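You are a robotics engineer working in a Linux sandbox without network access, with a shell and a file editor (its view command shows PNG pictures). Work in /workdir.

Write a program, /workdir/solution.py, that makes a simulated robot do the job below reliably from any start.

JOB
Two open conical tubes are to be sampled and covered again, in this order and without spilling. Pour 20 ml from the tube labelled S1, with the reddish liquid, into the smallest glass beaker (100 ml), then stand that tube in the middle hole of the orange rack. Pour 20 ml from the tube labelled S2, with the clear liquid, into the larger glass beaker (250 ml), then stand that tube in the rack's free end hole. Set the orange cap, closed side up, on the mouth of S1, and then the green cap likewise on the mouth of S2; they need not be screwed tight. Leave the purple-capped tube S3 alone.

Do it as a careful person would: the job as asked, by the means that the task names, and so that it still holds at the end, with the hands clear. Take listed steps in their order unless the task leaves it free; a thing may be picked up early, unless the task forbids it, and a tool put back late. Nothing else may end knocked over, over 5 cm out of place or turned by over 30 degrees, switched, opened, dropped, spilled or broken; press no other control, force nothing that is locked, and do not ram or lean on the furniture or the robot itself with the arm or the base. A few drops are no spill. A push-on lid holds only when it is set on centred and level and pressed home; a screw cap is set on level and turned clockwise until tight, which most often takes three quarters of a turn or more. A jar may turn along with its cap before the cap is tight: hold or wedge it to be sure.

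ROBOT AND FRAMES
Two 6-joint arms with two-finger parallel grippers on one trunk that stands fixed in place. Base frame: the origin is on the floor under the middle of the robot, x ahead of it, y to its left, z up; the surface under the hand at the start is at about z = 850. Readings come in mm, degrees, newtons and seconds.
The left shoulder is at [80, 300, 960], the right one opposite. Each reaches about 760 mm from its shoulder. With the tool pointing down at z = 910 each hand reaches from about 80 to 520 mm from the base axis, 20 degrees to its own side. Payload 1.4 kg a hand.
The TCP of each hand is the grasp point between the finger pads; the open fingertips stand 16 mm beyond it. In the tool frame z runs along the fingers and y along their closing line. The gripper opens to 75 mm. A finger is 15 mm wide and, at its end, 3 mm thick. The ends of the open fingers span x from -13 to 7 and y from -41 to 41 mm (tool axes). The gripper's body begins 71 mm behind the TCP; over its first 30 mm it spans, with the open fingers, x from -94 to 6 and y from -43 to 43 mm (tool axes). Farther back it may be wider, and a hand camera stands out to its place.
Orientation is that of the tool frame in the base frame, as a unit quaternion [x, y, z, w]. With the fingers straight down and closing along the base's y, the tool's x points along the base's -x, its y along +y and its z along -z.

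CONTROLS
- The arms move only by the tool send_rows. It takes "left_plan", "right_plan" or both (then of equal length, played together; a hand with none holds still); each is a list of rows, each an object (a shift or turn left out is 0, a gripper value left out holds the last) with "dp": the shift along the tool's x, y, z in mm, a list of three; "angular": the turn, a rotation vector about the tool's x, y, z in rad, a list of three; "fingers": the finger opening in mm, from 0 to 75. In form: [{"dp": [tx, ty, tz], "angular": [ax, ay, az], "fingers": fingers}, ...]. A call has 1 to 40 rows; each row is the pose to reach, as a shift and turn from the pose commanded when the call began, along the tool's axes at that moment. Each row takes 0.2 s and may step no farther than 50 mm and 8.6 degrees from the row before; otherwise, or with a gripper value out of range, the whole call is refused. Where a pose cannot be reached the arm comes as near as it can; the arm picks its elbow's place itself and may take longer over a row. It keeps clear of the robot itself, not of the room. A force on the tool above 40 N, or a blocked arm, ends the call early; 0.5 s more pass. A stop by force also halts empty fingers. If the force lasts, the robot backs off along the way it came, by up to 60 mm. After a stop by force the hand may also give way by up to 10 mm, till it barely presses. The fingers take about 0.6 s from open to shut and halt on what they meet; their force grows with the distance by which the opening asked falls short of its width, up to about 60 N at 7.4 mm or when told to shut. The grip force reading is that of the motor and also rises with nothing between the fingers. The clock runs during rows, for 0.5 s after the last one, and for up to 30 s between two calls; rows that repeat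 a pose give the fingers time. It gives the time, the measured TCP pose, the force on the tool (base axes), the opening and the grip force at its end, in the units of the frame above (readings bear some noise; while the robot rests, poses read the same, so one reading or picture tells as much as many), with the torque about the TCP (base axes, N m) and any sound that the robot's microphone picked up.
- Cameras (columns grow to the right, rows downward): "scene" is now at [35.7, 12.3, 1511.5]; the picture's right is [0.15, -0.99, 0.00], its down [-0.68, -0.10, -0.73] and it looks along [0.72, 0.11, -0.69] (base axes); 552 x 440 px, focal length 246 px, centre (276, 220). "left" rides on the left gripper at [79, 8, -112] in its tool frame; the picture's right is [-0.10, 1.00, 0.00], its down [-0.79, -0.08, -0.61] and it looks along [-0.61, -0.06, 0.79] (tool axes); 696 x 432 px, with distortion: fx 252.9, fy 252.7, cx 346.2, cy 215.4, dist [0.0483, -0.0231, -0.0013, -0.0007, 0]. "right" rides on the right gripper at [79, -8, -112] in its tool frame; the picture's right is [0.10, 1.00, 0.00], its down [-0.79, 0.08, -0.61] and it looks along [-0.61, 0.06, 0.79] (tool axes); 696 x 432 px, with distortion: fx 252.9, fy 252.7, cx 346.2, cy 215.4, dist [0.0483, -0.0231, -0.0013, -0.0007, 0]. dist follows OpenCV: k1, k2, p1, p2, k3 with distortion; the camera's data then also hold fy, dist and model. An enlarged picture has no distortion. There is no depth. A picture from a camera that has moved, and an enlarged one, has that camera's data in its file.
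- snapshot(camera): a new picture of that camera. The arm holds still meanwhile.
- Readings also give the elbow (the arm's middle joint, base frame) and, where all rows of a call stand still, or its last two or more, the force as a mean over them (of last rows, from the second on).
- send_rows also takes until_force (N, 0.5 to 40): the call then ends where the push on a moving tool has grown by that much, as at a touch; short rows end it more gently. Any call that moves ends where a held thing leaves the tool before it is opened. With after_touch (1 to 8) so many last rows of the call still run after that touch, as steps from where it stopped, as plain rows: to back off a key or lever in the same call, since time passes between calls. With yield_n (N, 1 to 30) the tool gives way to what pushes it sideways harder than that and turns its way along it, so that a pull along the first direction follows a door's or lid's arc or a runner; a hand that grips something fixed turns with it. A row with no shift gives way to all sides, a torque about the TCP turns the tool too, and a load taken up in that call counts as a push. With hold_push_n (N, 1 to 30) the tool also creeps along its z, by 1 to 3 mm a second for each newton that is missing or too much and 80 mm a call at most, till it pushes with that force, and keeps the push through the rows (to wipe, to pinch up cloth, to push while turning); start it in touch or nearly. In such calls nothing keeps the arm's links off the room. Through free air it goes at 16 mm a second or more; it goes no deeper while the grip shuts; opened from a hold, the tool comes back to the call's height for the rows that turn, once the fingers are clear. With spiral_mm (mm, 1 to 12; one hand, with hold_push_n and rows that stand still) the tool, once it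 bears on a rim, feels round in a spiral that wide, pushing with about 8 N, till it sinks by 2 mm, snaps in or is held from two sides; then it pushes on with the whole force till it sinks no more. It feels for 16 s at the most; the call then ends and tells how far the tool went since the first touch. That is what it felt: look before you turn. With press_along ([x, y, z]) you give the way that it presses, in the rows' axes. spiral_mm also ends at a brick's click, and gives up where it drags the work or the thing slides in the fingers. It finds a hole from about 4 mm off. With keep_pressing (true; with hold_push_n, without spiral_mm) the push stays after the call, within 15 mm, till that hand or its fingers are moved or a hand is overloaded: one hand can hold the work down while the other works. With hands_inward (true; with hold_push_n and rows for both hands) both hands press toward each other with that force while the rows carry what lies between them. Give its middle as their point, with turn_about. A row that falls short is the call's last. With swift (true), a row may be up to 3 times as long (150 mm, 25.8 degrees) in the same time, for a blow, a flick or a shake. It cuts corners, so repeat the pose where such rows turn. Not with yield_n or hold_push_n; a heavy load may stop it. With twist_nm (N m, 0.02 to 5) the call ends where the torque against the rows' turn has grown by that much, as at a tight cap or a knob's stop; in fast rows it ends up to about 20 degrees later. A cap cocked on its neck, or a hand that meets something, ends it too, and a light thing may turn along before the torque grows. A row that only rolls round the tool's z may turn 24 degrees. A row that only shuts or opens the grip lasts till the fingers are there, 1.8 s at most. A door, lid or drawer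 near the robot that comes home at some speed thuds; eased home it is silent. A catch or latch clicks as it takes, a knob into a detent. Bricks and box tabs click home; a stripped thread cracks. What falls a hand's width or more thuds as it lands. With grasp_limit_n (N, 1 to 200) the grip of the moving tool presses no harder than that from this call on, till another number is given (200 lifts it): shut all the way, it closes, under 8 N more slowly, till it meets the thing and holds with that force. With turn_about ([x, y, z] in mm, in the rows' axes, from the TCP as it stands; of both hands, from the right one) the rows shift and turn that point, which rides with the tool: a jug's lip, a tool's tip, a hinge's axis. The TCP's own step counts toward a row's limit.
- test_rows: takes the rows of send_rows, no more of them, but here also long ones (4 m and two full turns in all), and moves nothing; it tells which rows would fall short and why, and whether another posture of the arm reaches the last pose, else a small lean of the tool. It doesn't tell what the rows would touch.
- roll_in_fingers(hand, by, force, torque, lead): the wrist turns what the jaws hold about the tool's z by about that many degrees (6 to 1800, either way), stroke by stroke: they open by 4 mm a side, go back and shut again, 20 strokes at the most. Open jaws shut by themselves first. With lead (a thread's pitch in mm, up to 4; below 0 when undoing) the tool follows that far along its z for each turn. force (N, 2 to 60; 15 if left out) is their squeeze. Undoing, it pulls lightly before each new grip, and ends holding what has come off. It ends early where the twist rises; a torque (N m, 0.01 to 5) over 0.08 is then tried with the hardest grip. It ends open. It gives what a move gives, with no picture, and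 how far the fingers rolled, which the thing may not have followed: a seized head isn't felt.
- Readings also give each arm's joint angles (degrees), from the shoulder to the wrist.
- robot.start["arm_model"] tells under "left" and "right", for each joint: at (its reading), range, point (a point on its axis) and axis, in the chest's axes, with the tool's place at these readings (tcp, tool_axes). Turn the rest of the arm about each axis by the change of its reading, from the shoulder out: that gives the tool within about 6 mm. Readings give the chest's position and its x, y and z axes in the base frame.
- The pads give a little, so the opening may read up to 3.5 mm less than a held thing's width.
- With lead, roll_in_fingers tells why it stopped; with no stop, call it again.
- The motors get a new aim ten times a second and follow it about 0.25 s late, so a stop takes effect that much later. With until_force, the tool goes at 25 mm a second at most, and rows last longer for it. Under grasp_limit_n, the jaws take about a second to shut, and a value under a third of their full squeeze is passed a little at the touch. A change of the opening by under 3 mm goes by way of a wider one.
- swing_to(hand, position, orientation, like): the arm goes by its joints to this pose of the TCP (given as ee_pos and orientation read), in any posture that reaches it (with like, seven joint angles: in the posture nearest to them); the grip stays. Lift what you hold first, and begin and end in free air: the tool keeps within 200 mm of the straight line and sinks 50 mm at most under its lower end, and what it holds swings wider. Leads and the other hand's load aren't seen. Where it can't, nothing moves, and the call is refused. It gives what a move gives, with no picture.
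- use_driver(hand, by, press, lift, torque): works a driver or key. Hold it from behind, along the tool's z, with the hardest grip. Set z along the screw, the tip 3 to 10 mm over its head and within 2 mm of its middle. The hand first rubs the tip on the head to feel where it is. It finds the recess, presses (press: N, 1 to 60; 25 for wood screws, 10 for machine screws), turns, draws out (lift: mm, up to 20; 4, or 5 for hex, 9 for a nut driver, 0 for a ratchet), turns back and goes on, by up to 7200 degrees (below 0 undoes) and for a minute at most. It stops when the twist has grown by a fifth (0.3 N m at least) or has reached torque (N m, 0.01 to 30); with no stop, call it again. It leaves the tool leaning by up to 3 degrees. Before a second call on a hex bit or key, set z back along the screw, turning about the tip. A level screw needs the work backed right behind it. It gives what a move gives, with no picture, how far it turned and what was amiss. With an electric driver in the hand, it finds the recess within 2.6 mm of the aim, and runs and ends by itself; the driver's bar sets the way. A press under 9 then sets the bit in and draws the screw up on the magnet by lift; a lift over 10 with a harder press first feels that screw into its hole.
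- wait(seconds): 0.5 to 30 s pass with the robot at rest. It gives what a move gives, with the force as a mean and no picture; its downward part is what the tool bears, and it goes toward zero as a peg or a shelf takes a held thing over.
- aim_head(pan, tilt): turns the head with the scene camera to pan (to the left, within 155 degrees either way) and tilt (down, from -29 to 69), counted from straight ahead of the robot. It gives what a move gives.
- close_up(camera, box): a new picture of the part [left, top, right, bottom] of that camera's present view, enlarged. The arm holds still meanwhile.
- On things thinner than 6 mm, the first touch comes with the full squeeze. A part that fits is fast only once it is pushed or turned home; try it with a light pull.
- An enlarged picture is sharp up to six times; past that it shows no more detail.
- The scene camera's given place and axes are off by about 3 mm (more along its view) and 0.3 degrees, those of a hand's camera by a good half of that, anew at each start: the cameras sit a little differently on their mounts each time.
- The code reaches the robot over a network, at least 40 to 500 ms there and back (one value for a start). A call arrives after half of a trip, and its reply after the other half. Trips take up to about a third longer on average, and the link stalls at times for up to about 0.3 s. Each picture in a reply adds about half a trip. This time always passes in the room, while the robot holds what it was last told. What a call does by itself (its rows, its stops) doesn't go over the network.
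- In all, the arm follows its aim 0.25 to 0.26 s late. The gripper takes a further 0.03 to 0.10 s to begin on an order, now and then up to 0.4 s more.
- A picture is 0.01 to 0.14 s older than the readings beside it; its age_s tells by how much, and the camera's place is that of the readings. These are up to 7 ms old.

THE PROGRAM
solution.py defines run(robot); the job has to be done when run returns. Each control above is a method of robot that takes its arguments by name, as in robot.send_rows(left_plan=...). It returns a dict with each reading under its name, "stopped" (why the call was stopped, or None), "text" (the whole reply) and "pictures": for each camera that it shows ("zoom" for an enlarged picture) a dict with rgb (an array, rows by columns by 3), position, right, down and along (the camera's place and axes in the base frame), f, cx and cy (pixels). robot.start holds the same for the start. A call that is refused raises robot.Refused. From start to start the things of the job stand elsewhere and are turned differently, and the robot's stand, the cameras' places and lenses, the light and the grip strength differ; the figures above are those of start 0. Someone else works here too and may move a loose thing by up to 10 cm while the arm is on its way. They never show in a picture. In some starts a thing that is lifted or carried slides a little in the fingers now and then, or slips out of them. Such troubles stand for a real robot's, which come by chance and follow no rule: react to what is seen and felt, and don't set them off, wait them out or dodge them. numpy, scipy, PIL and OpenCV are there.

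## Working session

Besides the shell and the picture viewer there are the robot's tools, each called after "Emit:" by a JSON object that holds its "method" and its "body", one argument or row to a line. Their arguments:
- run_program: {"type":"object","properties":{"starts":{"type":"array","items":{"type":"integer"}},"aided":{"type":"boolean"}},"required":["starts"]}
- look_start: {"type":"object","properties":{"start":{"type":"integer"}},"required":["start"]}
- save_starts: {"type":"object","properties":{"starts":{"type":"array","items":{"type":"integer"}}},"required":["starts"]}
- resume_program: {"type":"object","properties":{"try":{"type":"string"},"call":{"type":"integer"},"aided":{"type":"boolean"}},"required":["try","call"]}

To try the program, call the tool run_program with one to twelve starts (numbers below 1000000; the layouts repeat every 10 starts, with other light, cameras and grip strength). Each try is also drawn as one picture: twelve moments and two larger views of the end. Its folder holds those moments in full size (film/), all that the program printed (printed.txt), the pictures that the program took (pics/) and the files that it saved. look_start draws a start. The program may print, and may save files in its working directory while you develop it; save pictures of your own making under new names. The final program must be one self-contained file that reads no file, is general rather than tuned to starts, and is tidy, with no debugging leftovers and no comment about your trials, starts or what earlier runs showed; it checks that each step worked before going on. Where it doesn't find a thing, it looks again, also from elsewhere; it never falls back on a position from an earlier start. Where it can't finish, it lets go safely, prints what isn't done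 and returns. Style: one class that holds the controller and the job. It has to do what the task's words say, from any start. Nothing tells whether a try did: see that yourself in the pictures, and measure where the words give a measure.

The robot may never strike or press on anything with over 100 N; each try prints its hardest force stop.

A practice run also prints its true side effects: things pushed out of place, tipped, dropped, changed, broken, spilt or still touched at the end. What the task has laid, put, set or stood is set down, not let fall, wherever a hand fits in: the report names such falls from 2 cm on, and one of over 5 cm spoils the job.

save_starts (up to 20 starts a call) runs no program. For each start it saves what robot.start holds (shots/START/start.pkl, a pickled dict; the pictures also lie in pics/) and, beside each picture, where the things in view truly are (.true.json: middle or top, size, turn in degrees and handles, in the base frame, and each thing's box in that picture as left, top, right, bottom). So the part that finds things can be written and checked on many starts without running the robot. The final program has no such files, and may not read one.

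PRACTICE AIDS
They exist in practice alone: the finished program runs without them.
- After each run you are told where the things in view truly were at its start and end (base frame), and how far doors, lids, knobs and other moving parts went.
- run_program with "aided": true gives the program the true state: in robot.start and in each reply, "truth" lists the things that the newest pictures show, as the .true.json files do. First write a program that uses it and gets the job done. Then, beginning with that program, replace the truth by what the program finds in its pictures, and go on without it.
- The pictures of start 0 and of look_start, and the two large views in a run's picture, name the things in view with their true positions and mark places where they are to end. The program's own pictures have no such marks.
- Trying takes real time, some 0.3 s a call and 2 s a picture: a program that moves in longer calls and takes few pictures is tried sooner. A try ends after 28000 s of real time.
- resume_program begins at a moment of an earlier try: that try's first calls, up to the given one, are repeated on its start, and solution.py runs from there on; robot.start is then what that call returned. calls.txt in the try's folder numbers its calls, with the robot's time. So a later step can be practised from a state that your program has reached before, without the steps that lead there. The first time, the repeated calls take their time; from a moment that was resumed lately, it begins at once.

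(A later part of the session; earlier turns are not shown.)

```bash
cd /workdir; ls; cat b.sh; wc -l dev/*; cat tmp/mock.py
```

```text
b.sh
build.sh
dev
old
pics
runs
shots
solution.py
start0
tmp
#!/bin/bash
./build.sh p1_geom.py p2_vision.py p2c_glass.py p2b_plan.py p3_arm.py p4_plan.py p5_job.py "$@"; python3 -c "import solution"
   118 dev/dbg.py
    15 dev/e1.py
    28 dev/e10.py
    21 dev/e11.py
    15 dev/e12.py
    14 dev/e13.py
    11 dev/e14.py
    14 dev/e15.py
    24 dev/e16.py
    14 dev/e17.py
    10 dev/e2.py
    39 dev/e3.py
    57 dev/e4.py
    97 dev/e5.py
    95 dev/e6.py
    20 dev/e7.py
    12 dev/e8.py
    15 dev/e9.py
    35 dev/explib.py
    38 dev/kin.py
   166 dev/p1_geom.py
   191 dev/p2_vision.py
   116 dev/p2b_plan.py
   229 dev/p2c_glass.py
   284 dev/p3_arm.py
    82 dev/p4_plan.py
   458 dev/p5_job.py
   135 dev/vis0.py
  2353 total
"""offline mock: ideal arms + ideal vision; reports reach troubles and least gaps. usage: mock.py FIRST LAST [moved]"""
import sys,json,traceback,io,contextlib
for f in ('p1_geom','p2_vision','p2c_glass','p2b_plan','p3_arm','p4_plan','p5_job'):
    globals().setdefault('SRC',[]).append(open(f'/workdir/dev/{f}.py').read())
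open('/tmp/mock_src.py','w').write(''.join(SRC)); exec(compile(''.join(SRC),'/tmp/mock_src.py','exec'))
TUBE_GRIP,CAP_GRIP=TUBE_GRIPS[0],CAP_GRIPS[0]
np.set_printoptions(precision=1,suppress=True,linewidth=170)
def layout(s):
    T=json.load(open(f'/workdir/shots/{s%10}/pics/000_scene.true.json'))['things']; W={}
    r=np.array(next(t for t in T if t['name']=='tube rack')['centre'])*[1,1,0]+BENCH*Z
    tubes=sorted((t['centre'] for t in T if t['name']=='sample tube' and t['centre'][2]<908),key=lambda c:c[1])
    W['S1'],W['S2']=tubes
    for t in T:
        if t['name']=='beaker': W['small beaker' if t['size'][0]<60 else 'large beaker']=t['centre']
    W['orange cap']=r+[30,180,0]; W['green cap']=r+[50,250,0]
    return pose(r),{k:pose((v[0],v[1],BENCH)) for k,v in W.items()}
def fit_swing(v,t): return np.eye(4),1
def fit_foot(v,t): return (t@from_step(M.rng.normal(0,1,6)*[1.5,0,2,0,.7,0]*M.slides) if len(v)>1 else t),1
def home_in(v,s,f,w,r): return f,1
def volume(v,sf,*a): return M.vol['S1' if sf is SHAPES['S1'].surface else 'S2']
class Mock(Job):
    def __init__(s,seed,moved):
        global M; M=s; s.rng=rng=np.random.default_rng(seed); s.true_rack,s.W=layout(seed); s.slides=seed>=10 and rng.random()<.4; s.note=''; s.time=0
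        s.rack=s.true_rack; s.loose=dict(s.W); s.racked={'S3'}; s.capped={}; s.seen={k:[] for k in s.W}; s.full={}; s.origins={}; s.vol={'S1':36.3,'S2':41.3}; s.gaps={}
        r=place(s.rack); s.scenery=[(r[0]+350,r[1]-130,32,905),(r[0]+320,r[1]-240,50,882),(r[0]+340,r[1]-360,45,1075),(r[0]+310,r[1]+500,60,1100)]
        if moved:
            k=rng.choice(list(s.W))
            for _ in range(200):
                p=place(s.W[k])+turn(Z,rng.uniform(0,360))@X*rng.uniform(40,100)
                if gaps(p[None]+Z,s.posts([k])+s.scenery,s.rack)[0]>SHAPES[k].radius+moved and p[0]>r[0]-40 and p[1]>r[1]-380: s.W[k]=pose(p); s.note=f'{k} to {p[:2]}'; break
        s.q={h:joint_angles(h,pose((398,301*SIDE[h],885),heading(0,89.5))) for h in SIDE}
        s.arms={h:SimpleNamespace(start=s.q[h],aim=s.q[h],slack=np.zeros(6),lead=np.zeros((2,6)),errors=np.zeros(15),sightings=[],mount=np.eye(4),load=None,hold=None,grip=TUBE_GRIP,way=None) for h in SIDE}
        s.robot=SimpleNamespace(aim_head=lambda **k:None,wait=lambda **k:None,Refused=KeyboardInterrupt); s.opening_={h:75 for h in SIDE}
    def joints(s,h): return s.q[h]
    def balls(s,h,q):
        a=s.arms[h]; T=s.true_pose(h,q,0,a.errors); b=hand_balls(h,2*SHAPES[a.load].radius if a.load else s.opening_[h])
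        if a.load in HOLES: b=np.vstack([b,np.column_stack([carry(a.hold,tube_balls()[:,:3]),tube_balls()[:,3]])])
        m,r=arm_balls(h,T,q); return np.concatenate([carry(T,b[:,:3]),m],-2),np.r_[b[:,3],r]
    def play(s,h,aims,fingers=None,**o):
        if fingers is not None: s.opening_[h]=fingers
        q=in_short_steps(h,s.q[h],aims); s.extra=getattr(s,'extra',0)+len(q)-len(aims); st=[f.name for f in traceback.extract_stack() if hasattr(Job,f.name)]; tag='/'.join(n for n in st[2:] if n not in('move','follow','play','nudge'))
        T=tool_pose(h,np.vstack([s.q[h],q])); d=to_step(inverse(T[:-1])@T[1:]); s.time+=.2*len(q)+.7
        assert np.linalg.norm(d[:,:3],axis=1).max()<50 and np.linalg.norm(d[:,3:],axis=1).max()<8.6,('row too long',tag)
        s.q[h]=s.arms[h].aim=q[-1]; P,R=s.balls(h,q); P2,R2=s.balls(OTHER[h],s.q[OTHER[h]][None])
        if s.arms[h].sightings:
            s.rec('arms',(np.linalg.norm(P[:,:,None]-P2[0],axis=-1)-R[:,None]-R2).min(),tag)
            s.rec('jump',10-np.abs(np.diff(q,axis=0,prepend=q[:1])).max()/2,tag)
            near=[k for k in s.W if np.linalg.norm((place(s.W[k])-place(T[-1]))[:2])<45 or np.linalg.norm((place(s.W[k])-place(T[0]))[:2])<45 and 'beaker' not in k]
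            near=[k for k in near if 'beaker' not in k]
            posts=[(*place(f)[:2],SHAPES[k].radius,place(f)[2]+SHAPES[k].height) for k,f in s.W.items() if k not in near and k!=s.arms[h].load]+[(*place(s.hole('S3'))[:2],17.5,970)]
            far=pose((0,0,-999)) if ('stand_in' in tag or 'cover' in tag) else s.rack
            s.rec('things',(gaps(P,posts,far)-R).min(),tag); s.rec('scenery',(gaps(P,s.scenery,pose((0,0,-999)))-R).min(),tag)
    def rec(s,k,g,tag):
        if g<s.gaps.get(k,(1e9,))[0]: s.gaps[k]=(g,tag)
    def settle(s,*a,**k): pass
    def holds(s,h,n): return True
    def look(s,c,*a): return SimpleNamespace(frame=np.eye(4))
    def find_rack(s): pass
    def sight_rack(s,h):
        a=s.arms[h]; a.sightings.append(1)
        if len(a.sightings)==1:
            a.errors[:6]=s.rng.normal(0,1,6)*[.5,.5,.5,3,2,2.5]; a.errors[6:9]=0; a.errors[6:9]=-place(s.true_pose(h,a.start,0,a.errors)-tool_pose(h,a.start))
    def survey(s,needed=None):
        away=[a.load for a in s.arms.values()]+[*s.racked,*s.capped]; s.loose={k:v for k,v in s.W.items() if k not in away}
    def spot(s,c,n,f,*a,**k): return SimpleNamespace(found=f)
    def has_slid(s,h): return False

    def pour(s,h,b,e):
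        w=s.arms[h].way; r=Job.pour(s,h,b,e); n=s.arms[h].load; s.vol[n]=min(s.vol[n],(91.2-b)*2.3-e); s.plan=getattr(s,'plan',{}); s.plan[n]=f'{h[0]}{w[3]}/{w[0][2]-BENCH-(70.5 if n=="S1" else 95.5):.0f}/{s.worth:.0f}'; return r
    def plan_pour(s,*a): r=Job.plan_pour(s,*a); s.worth=r[0]; return r
    def see_load(s,h,n): return place(s.tool(h)@s.arms[h].hold)-s.opening(n,s.hole(n))
    def rack_views(s,a): return {0:0}
    def let_go(s,h):
        a=s.arms[h]; s.W[a.load]=pose(place(s.tool(h)@a.hold)); Job.let_go(s,h)
    def give_up(s): s.where=[f.name+':'+str(f.lineno) for f in traceback.extract_tb(sys.exc_info()[2]) if f.name not in('run','persist','follow')]
if __name__=='__main__':
    bad=0
    for seed in range(int(sys.argv[1]),int(sys.argv[2])):
        m=Mock(seed,int(sys.argv[3]) if len(sys.argv)>3 else 0); out=io.StringIO()
        with contextlib.redirect_stdout(out): m.run()
        t=out.getvalue().split('\n')[-2].split('Not done')[0]; ok=t.startswith('Both'); bad+=not ok
        low={k:f'{g:.0f} {tag}' for k,(g,tag) in m.gaps.items() if g<{'arms':25,'jump':3}.get(k,6)}
        low={k:v for k,v in low.items() if 'let_go' not in v or v[0]=='-'}
        if not ok or low or len(sys.argv)<5: print(seed,m.note,'ok' if ok else (t,m.where),*getattr(m,'plan',{}).values(),low)
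    print('bad',bad)
```

```bash
cd /workdir; cat dev/p5_job.py
```

```text
    # ------------------------------------------------------------ picking up

    def hand_with(self, name):
        """The hand that holds a thing, which is picked up from the bench if neither does."""
        for hand, arm in self.arms.items():
            if arm.load == name:
                return hand
        doubted = np.full(3, np.inf)
        for _ in range(4):
            self.survey(name)
            point = self.origins[name] = place(self.loose[name])
            worth, hand, grip, tool = self.plan_pick(name, point)
            if worth < -2:
                raise RuntimeError(f"there is no room to take {name}")
            sure, doubted = np.linalg.norm(point - doubted) < 3, point
            tool = self.close_in(hand, name, grip, tool, sure)
            if tool is not None and self.take(hand, name, grip, tool):
                return hand
            self.park(hand)
        raise RuntimeError(f"{name} could not be picked up")

    def close_in(self, hand, name, grip, tool, sure):
        """Brings the open fingers down round a thing, guided by their camera. Gives the pose aimed at.

        Gives None if the thing is no longer seen there, unless the head's camera has made sure of it.
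        """
        peek = self.plan_peek(hand, place(self.loose[name]) * [1, 1, 0] + BENCH * Z, yaw_of(tool))
        self.move(hand, raised(peek), fingers=grip.opening)
        self.move(hand, peek, 20)
        view = self.spot(hand, name, tool @ grip.hold, grip.ways, 12, 0.55)
        if view:
            tool = view.found @ inverse(grip.hold)
            self.seen[name].append(view)
        elif not sure:
            return None
        self.move(hand, raised(tool, grip.travel), 20)
        for height in grip.looks:
            self.move(hand, shifted(tool, height * Z), 14)
            thing = tool @ grip.hold
            view = self.spot(hand, name, thing, SHIFT, 5, 0.5)
            if view:
                tool = thing @ pose(grip.trust * place(inverse(thing) @ view.found)) @ inverse(grip.hold)
            elif not sure:
                return None
        self.move(hand, tool, 6)
        self.settle(hand, tool)
        return tool

    def take(self, hand, name, grip, tool):
        """Shuts the fingers on a thing and lifts it. Tells whether it was between them."""
        arm = self.arms[hand]
        meant = self.tool(hand) @ grip.hold
        standing = pose(place(tool @ grip.hold), upright(meant)[:3, :3])
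        arm.hold, arm.grip = grip.hold @ from_step(to_step(inverse(meant) @ standing) * UNPINCHED), grip
        self.set_fingers(hand, 0, grasp_limit_n=grip.force)
        self.set_fingers(hand, None)
        if not self.holds(hand, name):
            self.set_fingers(hand, grip.opening)
            return False
        arm.load = name
        self.loose.pop(name, None)
        self.move(hand, shifted(self.tool(hand), 12 * Z), 3)
        self.rise(hand, 12)
        return True

    def let_go(self, hand):
        """Eases the squeeze and opens the fingers by stages, so that the thing is not jolted, and goes up."""
        arm = self.arms[hand]
        width, arm.load, arm.plan = 2 * SHAPES[arm.load].radius, None, None
        for force in (15, 6):
            self.set_fingers(hand, 0, grasp_limit_n=force)
        for more in (4, 10):
            self.set_fingers(hand, width + more)
        self.set_fingers(hand, width + RELEASE, grasp_limit_n=arm.grip.force)
        self.rise(hand, 10)

    def put_back(self, hand):
        """Stands what a hand holds where it was taken from."""
        arm = self.arms[hand]
        opening = 2 * SHAPES[arm.load].radius + RELEASE
        worth, tool = self.plan_reach(hand, self.origins[arm.load], arm.hold, opening, [])
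        if worth < -2:
            raise RuntimeError(f"there is no room to put {arm.load} back")
        self.move(hand, raised(tool, arm.grip.travel), 20)
        self.move(hand, shifted(tool, 15 * Z), 12)
        self.move(hand, tool, 3)
        self.let_go(hand)
        self.park(hand)

    def take_anew(self, hand, mm):
        """Puts a tube back, to be picked up again, if it has slid in the fingers by more than so much."""
        if change(self.arms[hand].grip.hold, self.arms[hand].hold) > mm:
            self.put_back(hand)
            raise RuntimeError("the tube slides in the fingers")

    def check_hold(self, hand):
        """Sees how the tube now sits in the fingers. Gives the hand's pictures, each with the tube's pose as found.

        The hand's camera has it before the bare bench at two leans, and the head's camera sees it from the side.
        """
        arm, side, views = self.arms[hand], SIDE[hand], []
        aside, mount = place(self.rack)[1] + 335 * side, self.mount(hand, arm.errors)
        self.rise(hand)
        for camera, y, z, yaw, pitch in ((hand, aside, TRAVEL, 0, 54), (hand, aside, TRAVEL - 35, 0, 75),
                                         ("scene", 0.75 * aside, TRAVEL, -20 * side, 56)):
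            self.move(hand, pose((400, y, z), heading(yaw, pitch)), 20)
            tube = self.tool(hand) @ arm.hold
            views.append(self.look(camera, extent(TUBE_ENDS, tube), 0.3))
        swing, plain = fit_swing(views.pop(), tube)
        hold, score = fit_foot([SimpleNamespace(**{**vars(view), "frame": mount}) for view in views], arm.hold @ swing)
        if min(score, plain) < 0.4:
            raise RuntimeError(f"{arm.load} is not to be made out between the fingers")
        for view in views:
            view.found = view.frame @ inverse(mount) @ hold
        arm.hold, arm.markings = hold, markings(views[0], views[0].found)
        return views

    def has_slid(self, hand):
        """Tells whether the tube's markings have moved in the hand's camera since its hold was checked."""
        arm = self.arms[hand]
        tube = self.tool(hand) @ arm.hold
        return slide_between(arm.markings, markings(self.look(hand, extent(TUBE_ENDS, tube), 0.3), tube)) > 0.8

    # ------------------------------------------------------------ pouring

    def lean_over(self, hand, beaker):
        """Brings the tube, tipped well short of running, over a beaker that is seen there."""
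        arm, doubted = self.arms[hand], np.full(3, np.inf)
        for _ in range(5):
            way, hold = arm.plan or (None, None)
            fresh = not way or change(hold, arm.hold) > 5
            fresh, sure = fresh or not self.reaches(hand, pouring_poses(arm.hold, *way, TILTS), 1), False
            if fresh:
                self.park(hand)
                self.survey(beaker)
                worth, way = self.plan_pour(hand, arm.load, beaker, arm.hold)
                self.take_anew(hand, 16 if worth > 4 else 5)
                if worth < -12:
                    raise RuntimeError(f"there is no room to pour into the {beaker}")
                sure, doubted = np.linalg.norm(place(self.loose[beaker]) - doubted) < 3, place(self.loose[beaker])
            self.move(hand, pouring_poses(arm.hold, *way, [0])[0], 20)
            arm.way = way
            self.tip(hand, 0, READY_TILT, 4)
            foot = pose(way[0] * [1, 1, 0] + BENCH * Z)
            view = self.spot(hand, beaker, foot, SLIDE, 12 if fresh else 4, 0.15)
            if view and fresh:
                arm.way = way[0] + place(view.found) - place(foot), *way[1:]
            if view or sure:
                arm.plan = arm.way, arm.hold if fresh else hold
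                return
            arm.plan = None
        raise RuntimeError(f"the {beaker} does not stay in place")

    def get_set(self, hand, beaker, tilt):
        """Tips the tube over a beaker as far as given, and begins anew if it has slid in the fingers on the way."""
        arm, steady = self.arms[hand], False
        for _ in range(8):
            self.lean_over(hand, beaker)
            self.tip(hand, READY_TILT, tilt, 2)
            if steady or not self.has_slid(hand):
                return
            hold = arm.hold
            self.check_hold(hand)
            steady = change(hold, arm.hold) < 1.2
        raise RuntimeError(f"{arm.load} does not stay put in the fingers")

    def pour(self, hand, start, end, dab):
        """Tips the tube slowly on to an end tilt, and back. Gives the tool's pose that this amounts to."""
        arm = self.arms[hand]
        if dab:
            down, back = np.arange(end + CLING, start, -0.4)[::-1], np.arange(end + CLING, READY_TILT, -2)
            self.follow(hand, pouring_poses(arm.hold, *arm.way, [*down, *back]))
            return pouring_poses(arm.hold, *arm.way, [end])[0]
        self.tip(hand, start, end, 0.4)
        self.reading = self.robot.wait(seconds=2.5)
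        reached = self.tool(hand)
        self.tip(hand, end, READY_TILT, 4)
        return reached

    def pour_portion(self, hand, beaker, dose):
        """Pours most of what a dose lacks, reads the level, and learns from it how the tube's brim is biased.

        The bias differs between the tube's two sides. While it is not known it is taken as low.
        """
        arm, before, missing = self.arms[hand], dose.left, DOSE - (dose.full - dose.left)
        portion, start = 0.7 * missing, brim_tilt(before) - 4
        self.get_set(hand, beaker, start)
        side, hold, dab = (hand, arm.way[3] > 0), arm.hold, portion <= DAB
        bias = dose.biases.get(side, min(0, (missing - portion - DOUBT) / ML_PER_DEGREE))
        dose.portions += 1
        tool = self.pour(hand, start, brim_tilt(before - portion) + bias, dab)
        read = volume(self.check_hold(hand), SHAPES[arm.load].surface, 11, dose.full + 1)
        dose.left = read or before
        # A tube that has swung in the fingers ran out at a tilt between those that its two holds give.
        least, most = sorted(lean(tool @ held) - brim_tilt(dose.left) for held in (hold, arm.hold))
        if read is None:        # the level is still behind the label
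            dose.biases[side] = bias + 0.4
        elif before - read < 0.5:
            dose.biases[side] = max(bias, least + 0.3 - CLING * (not dab))
        else:
            dose.biases[side] = np.clip(bias, least, most)

    def dispense(self, name, beaker):
        """Pours portions from a tube into a beaker till its level has fallen by the dose."""
        hand, surface = self.hand_with(name), SHAPES[name].surface
        views, dose = self.check_hold(hand), self.doses.get(name)
        if dose:
            dose.left = volume(views, surface, 11, dose.full + 1) or dose.left
        else:
            full = volume(self.seen[name], surface, 30, 55) or volume(views, surface, 30, 55)
            if not full:
                self.put_back(hand)
                raise RuntimeError(f"the level in {name} is not to be read")
            dose = self.doses[name] = SimpleNamespace(full=full, left=full, portions=0, biases={})
        while dose.full - dose.left < DOSE - min(0.9 + 0.1 * dose.portions, 1.6):
            if dose.portions > 20:
                raise RuntimeError(f"too little runs out of {name}")
            self.pour_portion(hand, beaker, dose)
        print(f"{dose.full - dose.left:.1f} ml of {name} are in the {beaker}.")

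    # ------------------------------------------------------------ setting down, watched by both hands

    def rack_views(self, around):
        """Enlarged pictures from both hands, with the cameras' poses taken from the rack; None if it has moved."""
        views = {}
        for hand in SIDE:
            wide = self.look(hand)
            fit = fit_rack(wide, self.rack, [6, 6, 3, 0.7, 0.7, 1.5], 14)
            if not fit or np.linalg.norm(place(fit.frame) - place(self.rack)) > 12:
                return None
            views[hand] = self.look(hand, around)
            views[hand].frame = self.rack @ inverse(fit.frame) @ wide.frame
        return views

    def opening(self, name, tube):
        """Where a tube enters its hole or, once it stands there, where its mouth is."""
        return carry(tube, (TUBE_HEIGHT if name in self.racked else RACK_TOP - RACK_FLOOR) * Z)

    def see_load(self, hand, name):
        """How far the load's foot is from the opening for the tube name; None if something is out of place."""
        arm, tube = self.arms[hand], self.hole(name)
        shape = SHAPES[arm.load]
        views = self.rack_views(np.vstack([extent(shape, self.tool(hand) @ arm.hold), carry(tube, 45 * Z)]))
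        if not views:
            return None
        own = views[hand].frame @ inverse(self.mount(hand, arm.errors))
        frame, score = fit_held(views.values(), shape, own @ arm.hold)
        if name in self.racked:
            tube, plain = home_in(views.values(), TUBE_TOP, tube, SLIDE, 4)
            score = min(score, plain)
        if score < 0.3:
            return None
        arm.hold = inverse(own) @ frame
        return place(frame) - self.opening(name, tube)

    def tool_for(self, hand, point, entry=np.eye(4)):
        """The tool's pose, facing as it does now, that has its load upright on a point, or so much off that."""
        hold = self.arms[hand].hold
        return pose(point, upright(self.tool(hand) @ hold)[:3, :3]) @ entry @ inverse(hold)

    def line_up(self, hand, name, depth):
        """Brings the load over the opening for the tube name, facing so that there is room to go some depth lower.

        Gives the opening's place, or None if something is not where it should be.
        """
        arm, other = self.arms[hand], OTHER[hand]
        goal, entry = self.opening(name, self.hole(name)), arm.grip.entry
        worth, tool = self.plan_reach(hand, goal, arm.hold, 2 * SHAPES[arm.load].radius + RELEASE, [name],
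                                      entry, depth, -SIDE[hand] * np.arange(-25, 41, 5.0))
        if worth < -2:
            raise RuntimeError(f"there is no room to set {arm.load} down")
        self.move(hand, raised(tool, arm.grip.travel), 20)
        self.move(other, self.plan_watch(other, goal, yaw_of(tool) + 90 * SIDE[hand]), fingers=75)
        for look, height in enumerate((23, 0, 0, 0, 0)):
            tool = self.tool_for(hand, goal + height * Z, entry)
            if look < 2:
                self.move(hand, tool, 8)
            if look > 0:
                self.settle(hand, tool, place(arm.hold), 0.55)
            miss = self.see_load(hand, name)
            if miss is None:
                return None
            goal = place(self.tool(hand) @ arm.hold) - miss
            off = place(self.tool_for(hand, goal, entry) @ arm.hold) - goal - miss
            if look > 0 and np.linalg.norm(off[:2]) < 0.7 + 0.15 * look:
                break
        return goal

    def height_over(self, hand, point):
        return place(self.tool(hand) @ self.arms[hand].hold)[2] - point[2]

    def hook(self, hand, opening):
        """Dips the tilted load's low edge past the rim of an opening, draws it into line, and levels it."""
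        arm = self.arms[hand]
        self.dip(hand, place(arm.hold), self.height_over(hand, opening) + 0.4 * arm.grip.sink)
        self.move(hand, self.tool_for(hand, opening, pose((0.7, 0, -0.4 * arm.grip.sink), arm.grip.entry[:3, :3])), 0.7)
        self.move(hand, self.tool_for(hand, opening - arm.grip.sink * Z), 1, 1.5)

    def lower_tube(self, hand, name):
        """Lowers a tube into its hole, to the floor or as far as the fingertips allow. Tells whether it went in."""
        def depth():
            return min(RACK_TOP - RACK_FLOOR + 1, carry(inverse(self.arms[hand].hold), FINGERTIP)[2] - 1.5)

        hole = self.line_up(hand, name, depth() - 3)
        if hole is None:
            return False
        self.hook(hand, hole)
        if self.height_over(hand, hole) > -4:
            return False
        self.move(hand, self.tool_for(hand, hole - depth() * Z), 5)
        return self.height_over(hand, hole) < 5 - depth()

    def lower_cap(self, hand, name):
        """Lowers a cap over a tube's rim. Tells whether it is seen to have gone on."""
        for _ in range(4):
            mouth = self.line_up(hand, name, 3)
            if mouth is None:
                return False
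            self.hook(hand, mouth)
            miss = self.see_load(hand, name)
            if self.height_over(hand, mouth) < -1 if miss is None else miss[2] < -0.7:
                return True
            self.rise(hand, 5)
        return False

    def stand_up(self, name, tube):
        """Rights a tube that leans in its hole, by narrowing round it the fingers that lie best across its lean."""
        hole, hold = place(self.hole(name)), held_at(40, (-10, 0, -12), 92)
        plans = [(hand, *self.plan_reach(hand, hole, hold, 90, [name], offsets=np.array([offset])))
                 for hand in SIDE for offset in np.arange(-60, 61, 10.0)]
        hand, worth, tool = max(plans, key=lambda plan: min(plan[1], 0) + 20 * abs(plan[2][:3, 1] @ tube[:3, 2]))
        if worth < -4:
            raise RuntimeError(f"there is no room to stand {name} up")
        aside = tool[:3, 1] * (tool[:3, 1] @ tube[:3, 2])
        self.move(hand, raised(shifted(tool, 22 * aside)), fingers=75)
        self.move(hand, shifted(tool, 22 * aside), 8)
        self.move(hand, shifted(tool, -3 * unit(aside)), 4)
        self.settle(hand, shifted(tool, -3 * unit(aside)))
        radius = CAP_RADIUS if CAPS[name] in self.capped else TUBE_RADIUS
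        self.play(hand, [self.arms[hand].aim] * 12, np.linspace(70, 2 * radius + 3, 12))
        self.set_fingers(hand, 60)
        self.park(hand)

    def views_of(self, name):
        """Yields both hands' pictures of a tube that stands upright in its hole, from one side after another."""
        for yaw in (45, 60, 35):
            self.find_rack()
            for hand in SIDE:
                self.move(hand, self.plan_watch(hand, place(self.hole(name)), -yaw * SIDE[hand]), 20, fingers=75)
            views = self.rack_views(carry(self.hole(name), box((-20, -20, 45), (20, 20, 121))))
            self.withdraw()
            tube, plain = fit_racked(views.values(), self.hole(name)) if views else (None, 0)
            if plain > 0.55 and lean(tube) > (8 if CAPS[name] in self.capped else 4.5):
                self.stand_up(name, tube)
                raise RuntimeError(f"{name} has leaned in its hole")
            if plain > 0.55:
                yield views.values()

    def stand_in_rack(self, name):
        """Stands a tube in its hole, unless that has been done, and sees that it is upright there."""
        if name not in self.racked:
            hand = self.hand_with(name)
            self.survey()
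            self.take_anew(hand, 16)
            if not self.lower_tube(hand, name):
                self.withdraw()
                self.check_hold(hand)
                raise RuntimeError(f"{name} does not go into the rack")
            self.racked.add(name)
            self.let_go(hand)
            self.withdraw()
        if not any(self.views_of(name)):
            self.racked.remove(name)
            raise RuntimeError(f"{name} is not seen standing in the rack")

    def cover(self, name):
        """Sets a tube's cap on it, unless that has been done, and sees how it sits. A cocked one is lifted off."""
        cap, found = CAPS[name], None
        if cap not in self.capped:
            hand = self.hand_with(cap)
            if not self.lower_cap(hand, name):
                self.withdraw()
                self.put_back(hand)
                self.stand_in_rack(name)
                raise RuntimeError(f"the {cap} does not go onto {name}")
            self.capped[cap] = hand
            self.let_go(hand)
            self.withdraw()
        for views in self.views_of(name):
            meant = shifted(self.hole(name), (TUBE_HEIGHT - 4) * Z)
            frame, score = home_in(views, SHAPES[cap], meant, FREE, 4)
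            if score > 0.3:
                found = frame
                if place(found)[2] < place(meant)[2] + 2.5 and lean(found) < 8:
                    return
        hand, grip = self.capped.pop(cap), CAP_GRIPS[0]
        if found is not None:
            _, tool = self.plan_reach(hand, place(found), grip.hold, grip.opening, [name])
            self.move(hand, raised(tool, grip.travel), fingers=grip.opening)
            self.move(hand, tool, 5)
            self.settle(hand, tool)
            self.take(hand, cap, grip, tool)
        raise RuntimeError(f"the {cap} does not sit on {name}")

    # ------------------------------------------------------------ the job

    def get_ready(self):
        for hand in SIDE:
            self.move(hand, shifted(self.tool(hand), 70 * Z))
            self.move(hand, pose((345, 340 * SIDE[hand], TRAVEL), heading(0, 56)))
        self.reading = self.robot.aim_head(pan=0, tilt=48)
        self.find_rack()
        for hand in SIDE:
            self.calibrate(hand)

    def persist(self, step, *things):
        """Does a step of the job. After a trouble it clears the view, looks round and begins that step again."""
        for _ in range(7):
            try:
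                return step(*things)
            except (RuntimeError, self.robot.Refused) as trouble:
                print(f"Once more, since {trouble}.")
                self.withdraw()
                self.survey()
        return step(*things)

    def give_up(self):
        """Puts back what a hand still holds, and takes the hands out of the way."""
        for hand, arm in self.arms.items():
            try:
                self.park(hand)
                if arm.load:
                    self.put_back(hand)
            except (RuntimeError, self.robot.Refused) as trouble:
                print(f"The {hand} hand stays where it is: {trouble}.")

    def run(self):
        steps = [("pour 20 ml from S1 into the small beaker", self.dispense, "S1", "small beaker"),
                 ("stand S1 in the middle hole", self.stand_in_rack, "S1"),
                 ("pour 20 ml from S2 into the large beaker", self.dispense, "S2", "large beaker"),
                 ("stand S2 in the free end hole", self.stand_in_rack, "S2"),
                 ("set the orange cap on S1", self.cover, "S1"),
                 ("set the green cap on S2", self.cover, "S2"),
                 ("make sure that S1 has stayed covered", self.cover, "S1")]
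        try:
            self.get_ready()
            while steps:
                self.persist(*steps[0][1:])
                steps.pop(0)
            print("Both tubes are sampled, in the rack and covered.")
        except (RuntimeError, self.robot.Refused) as trouble:
            self.give_up()
            print(f"Stopped: {trouble}. Not done: {'; '.join(step[0] for step in steps)}.")


def run(robot):
    Job(robot).run()
```

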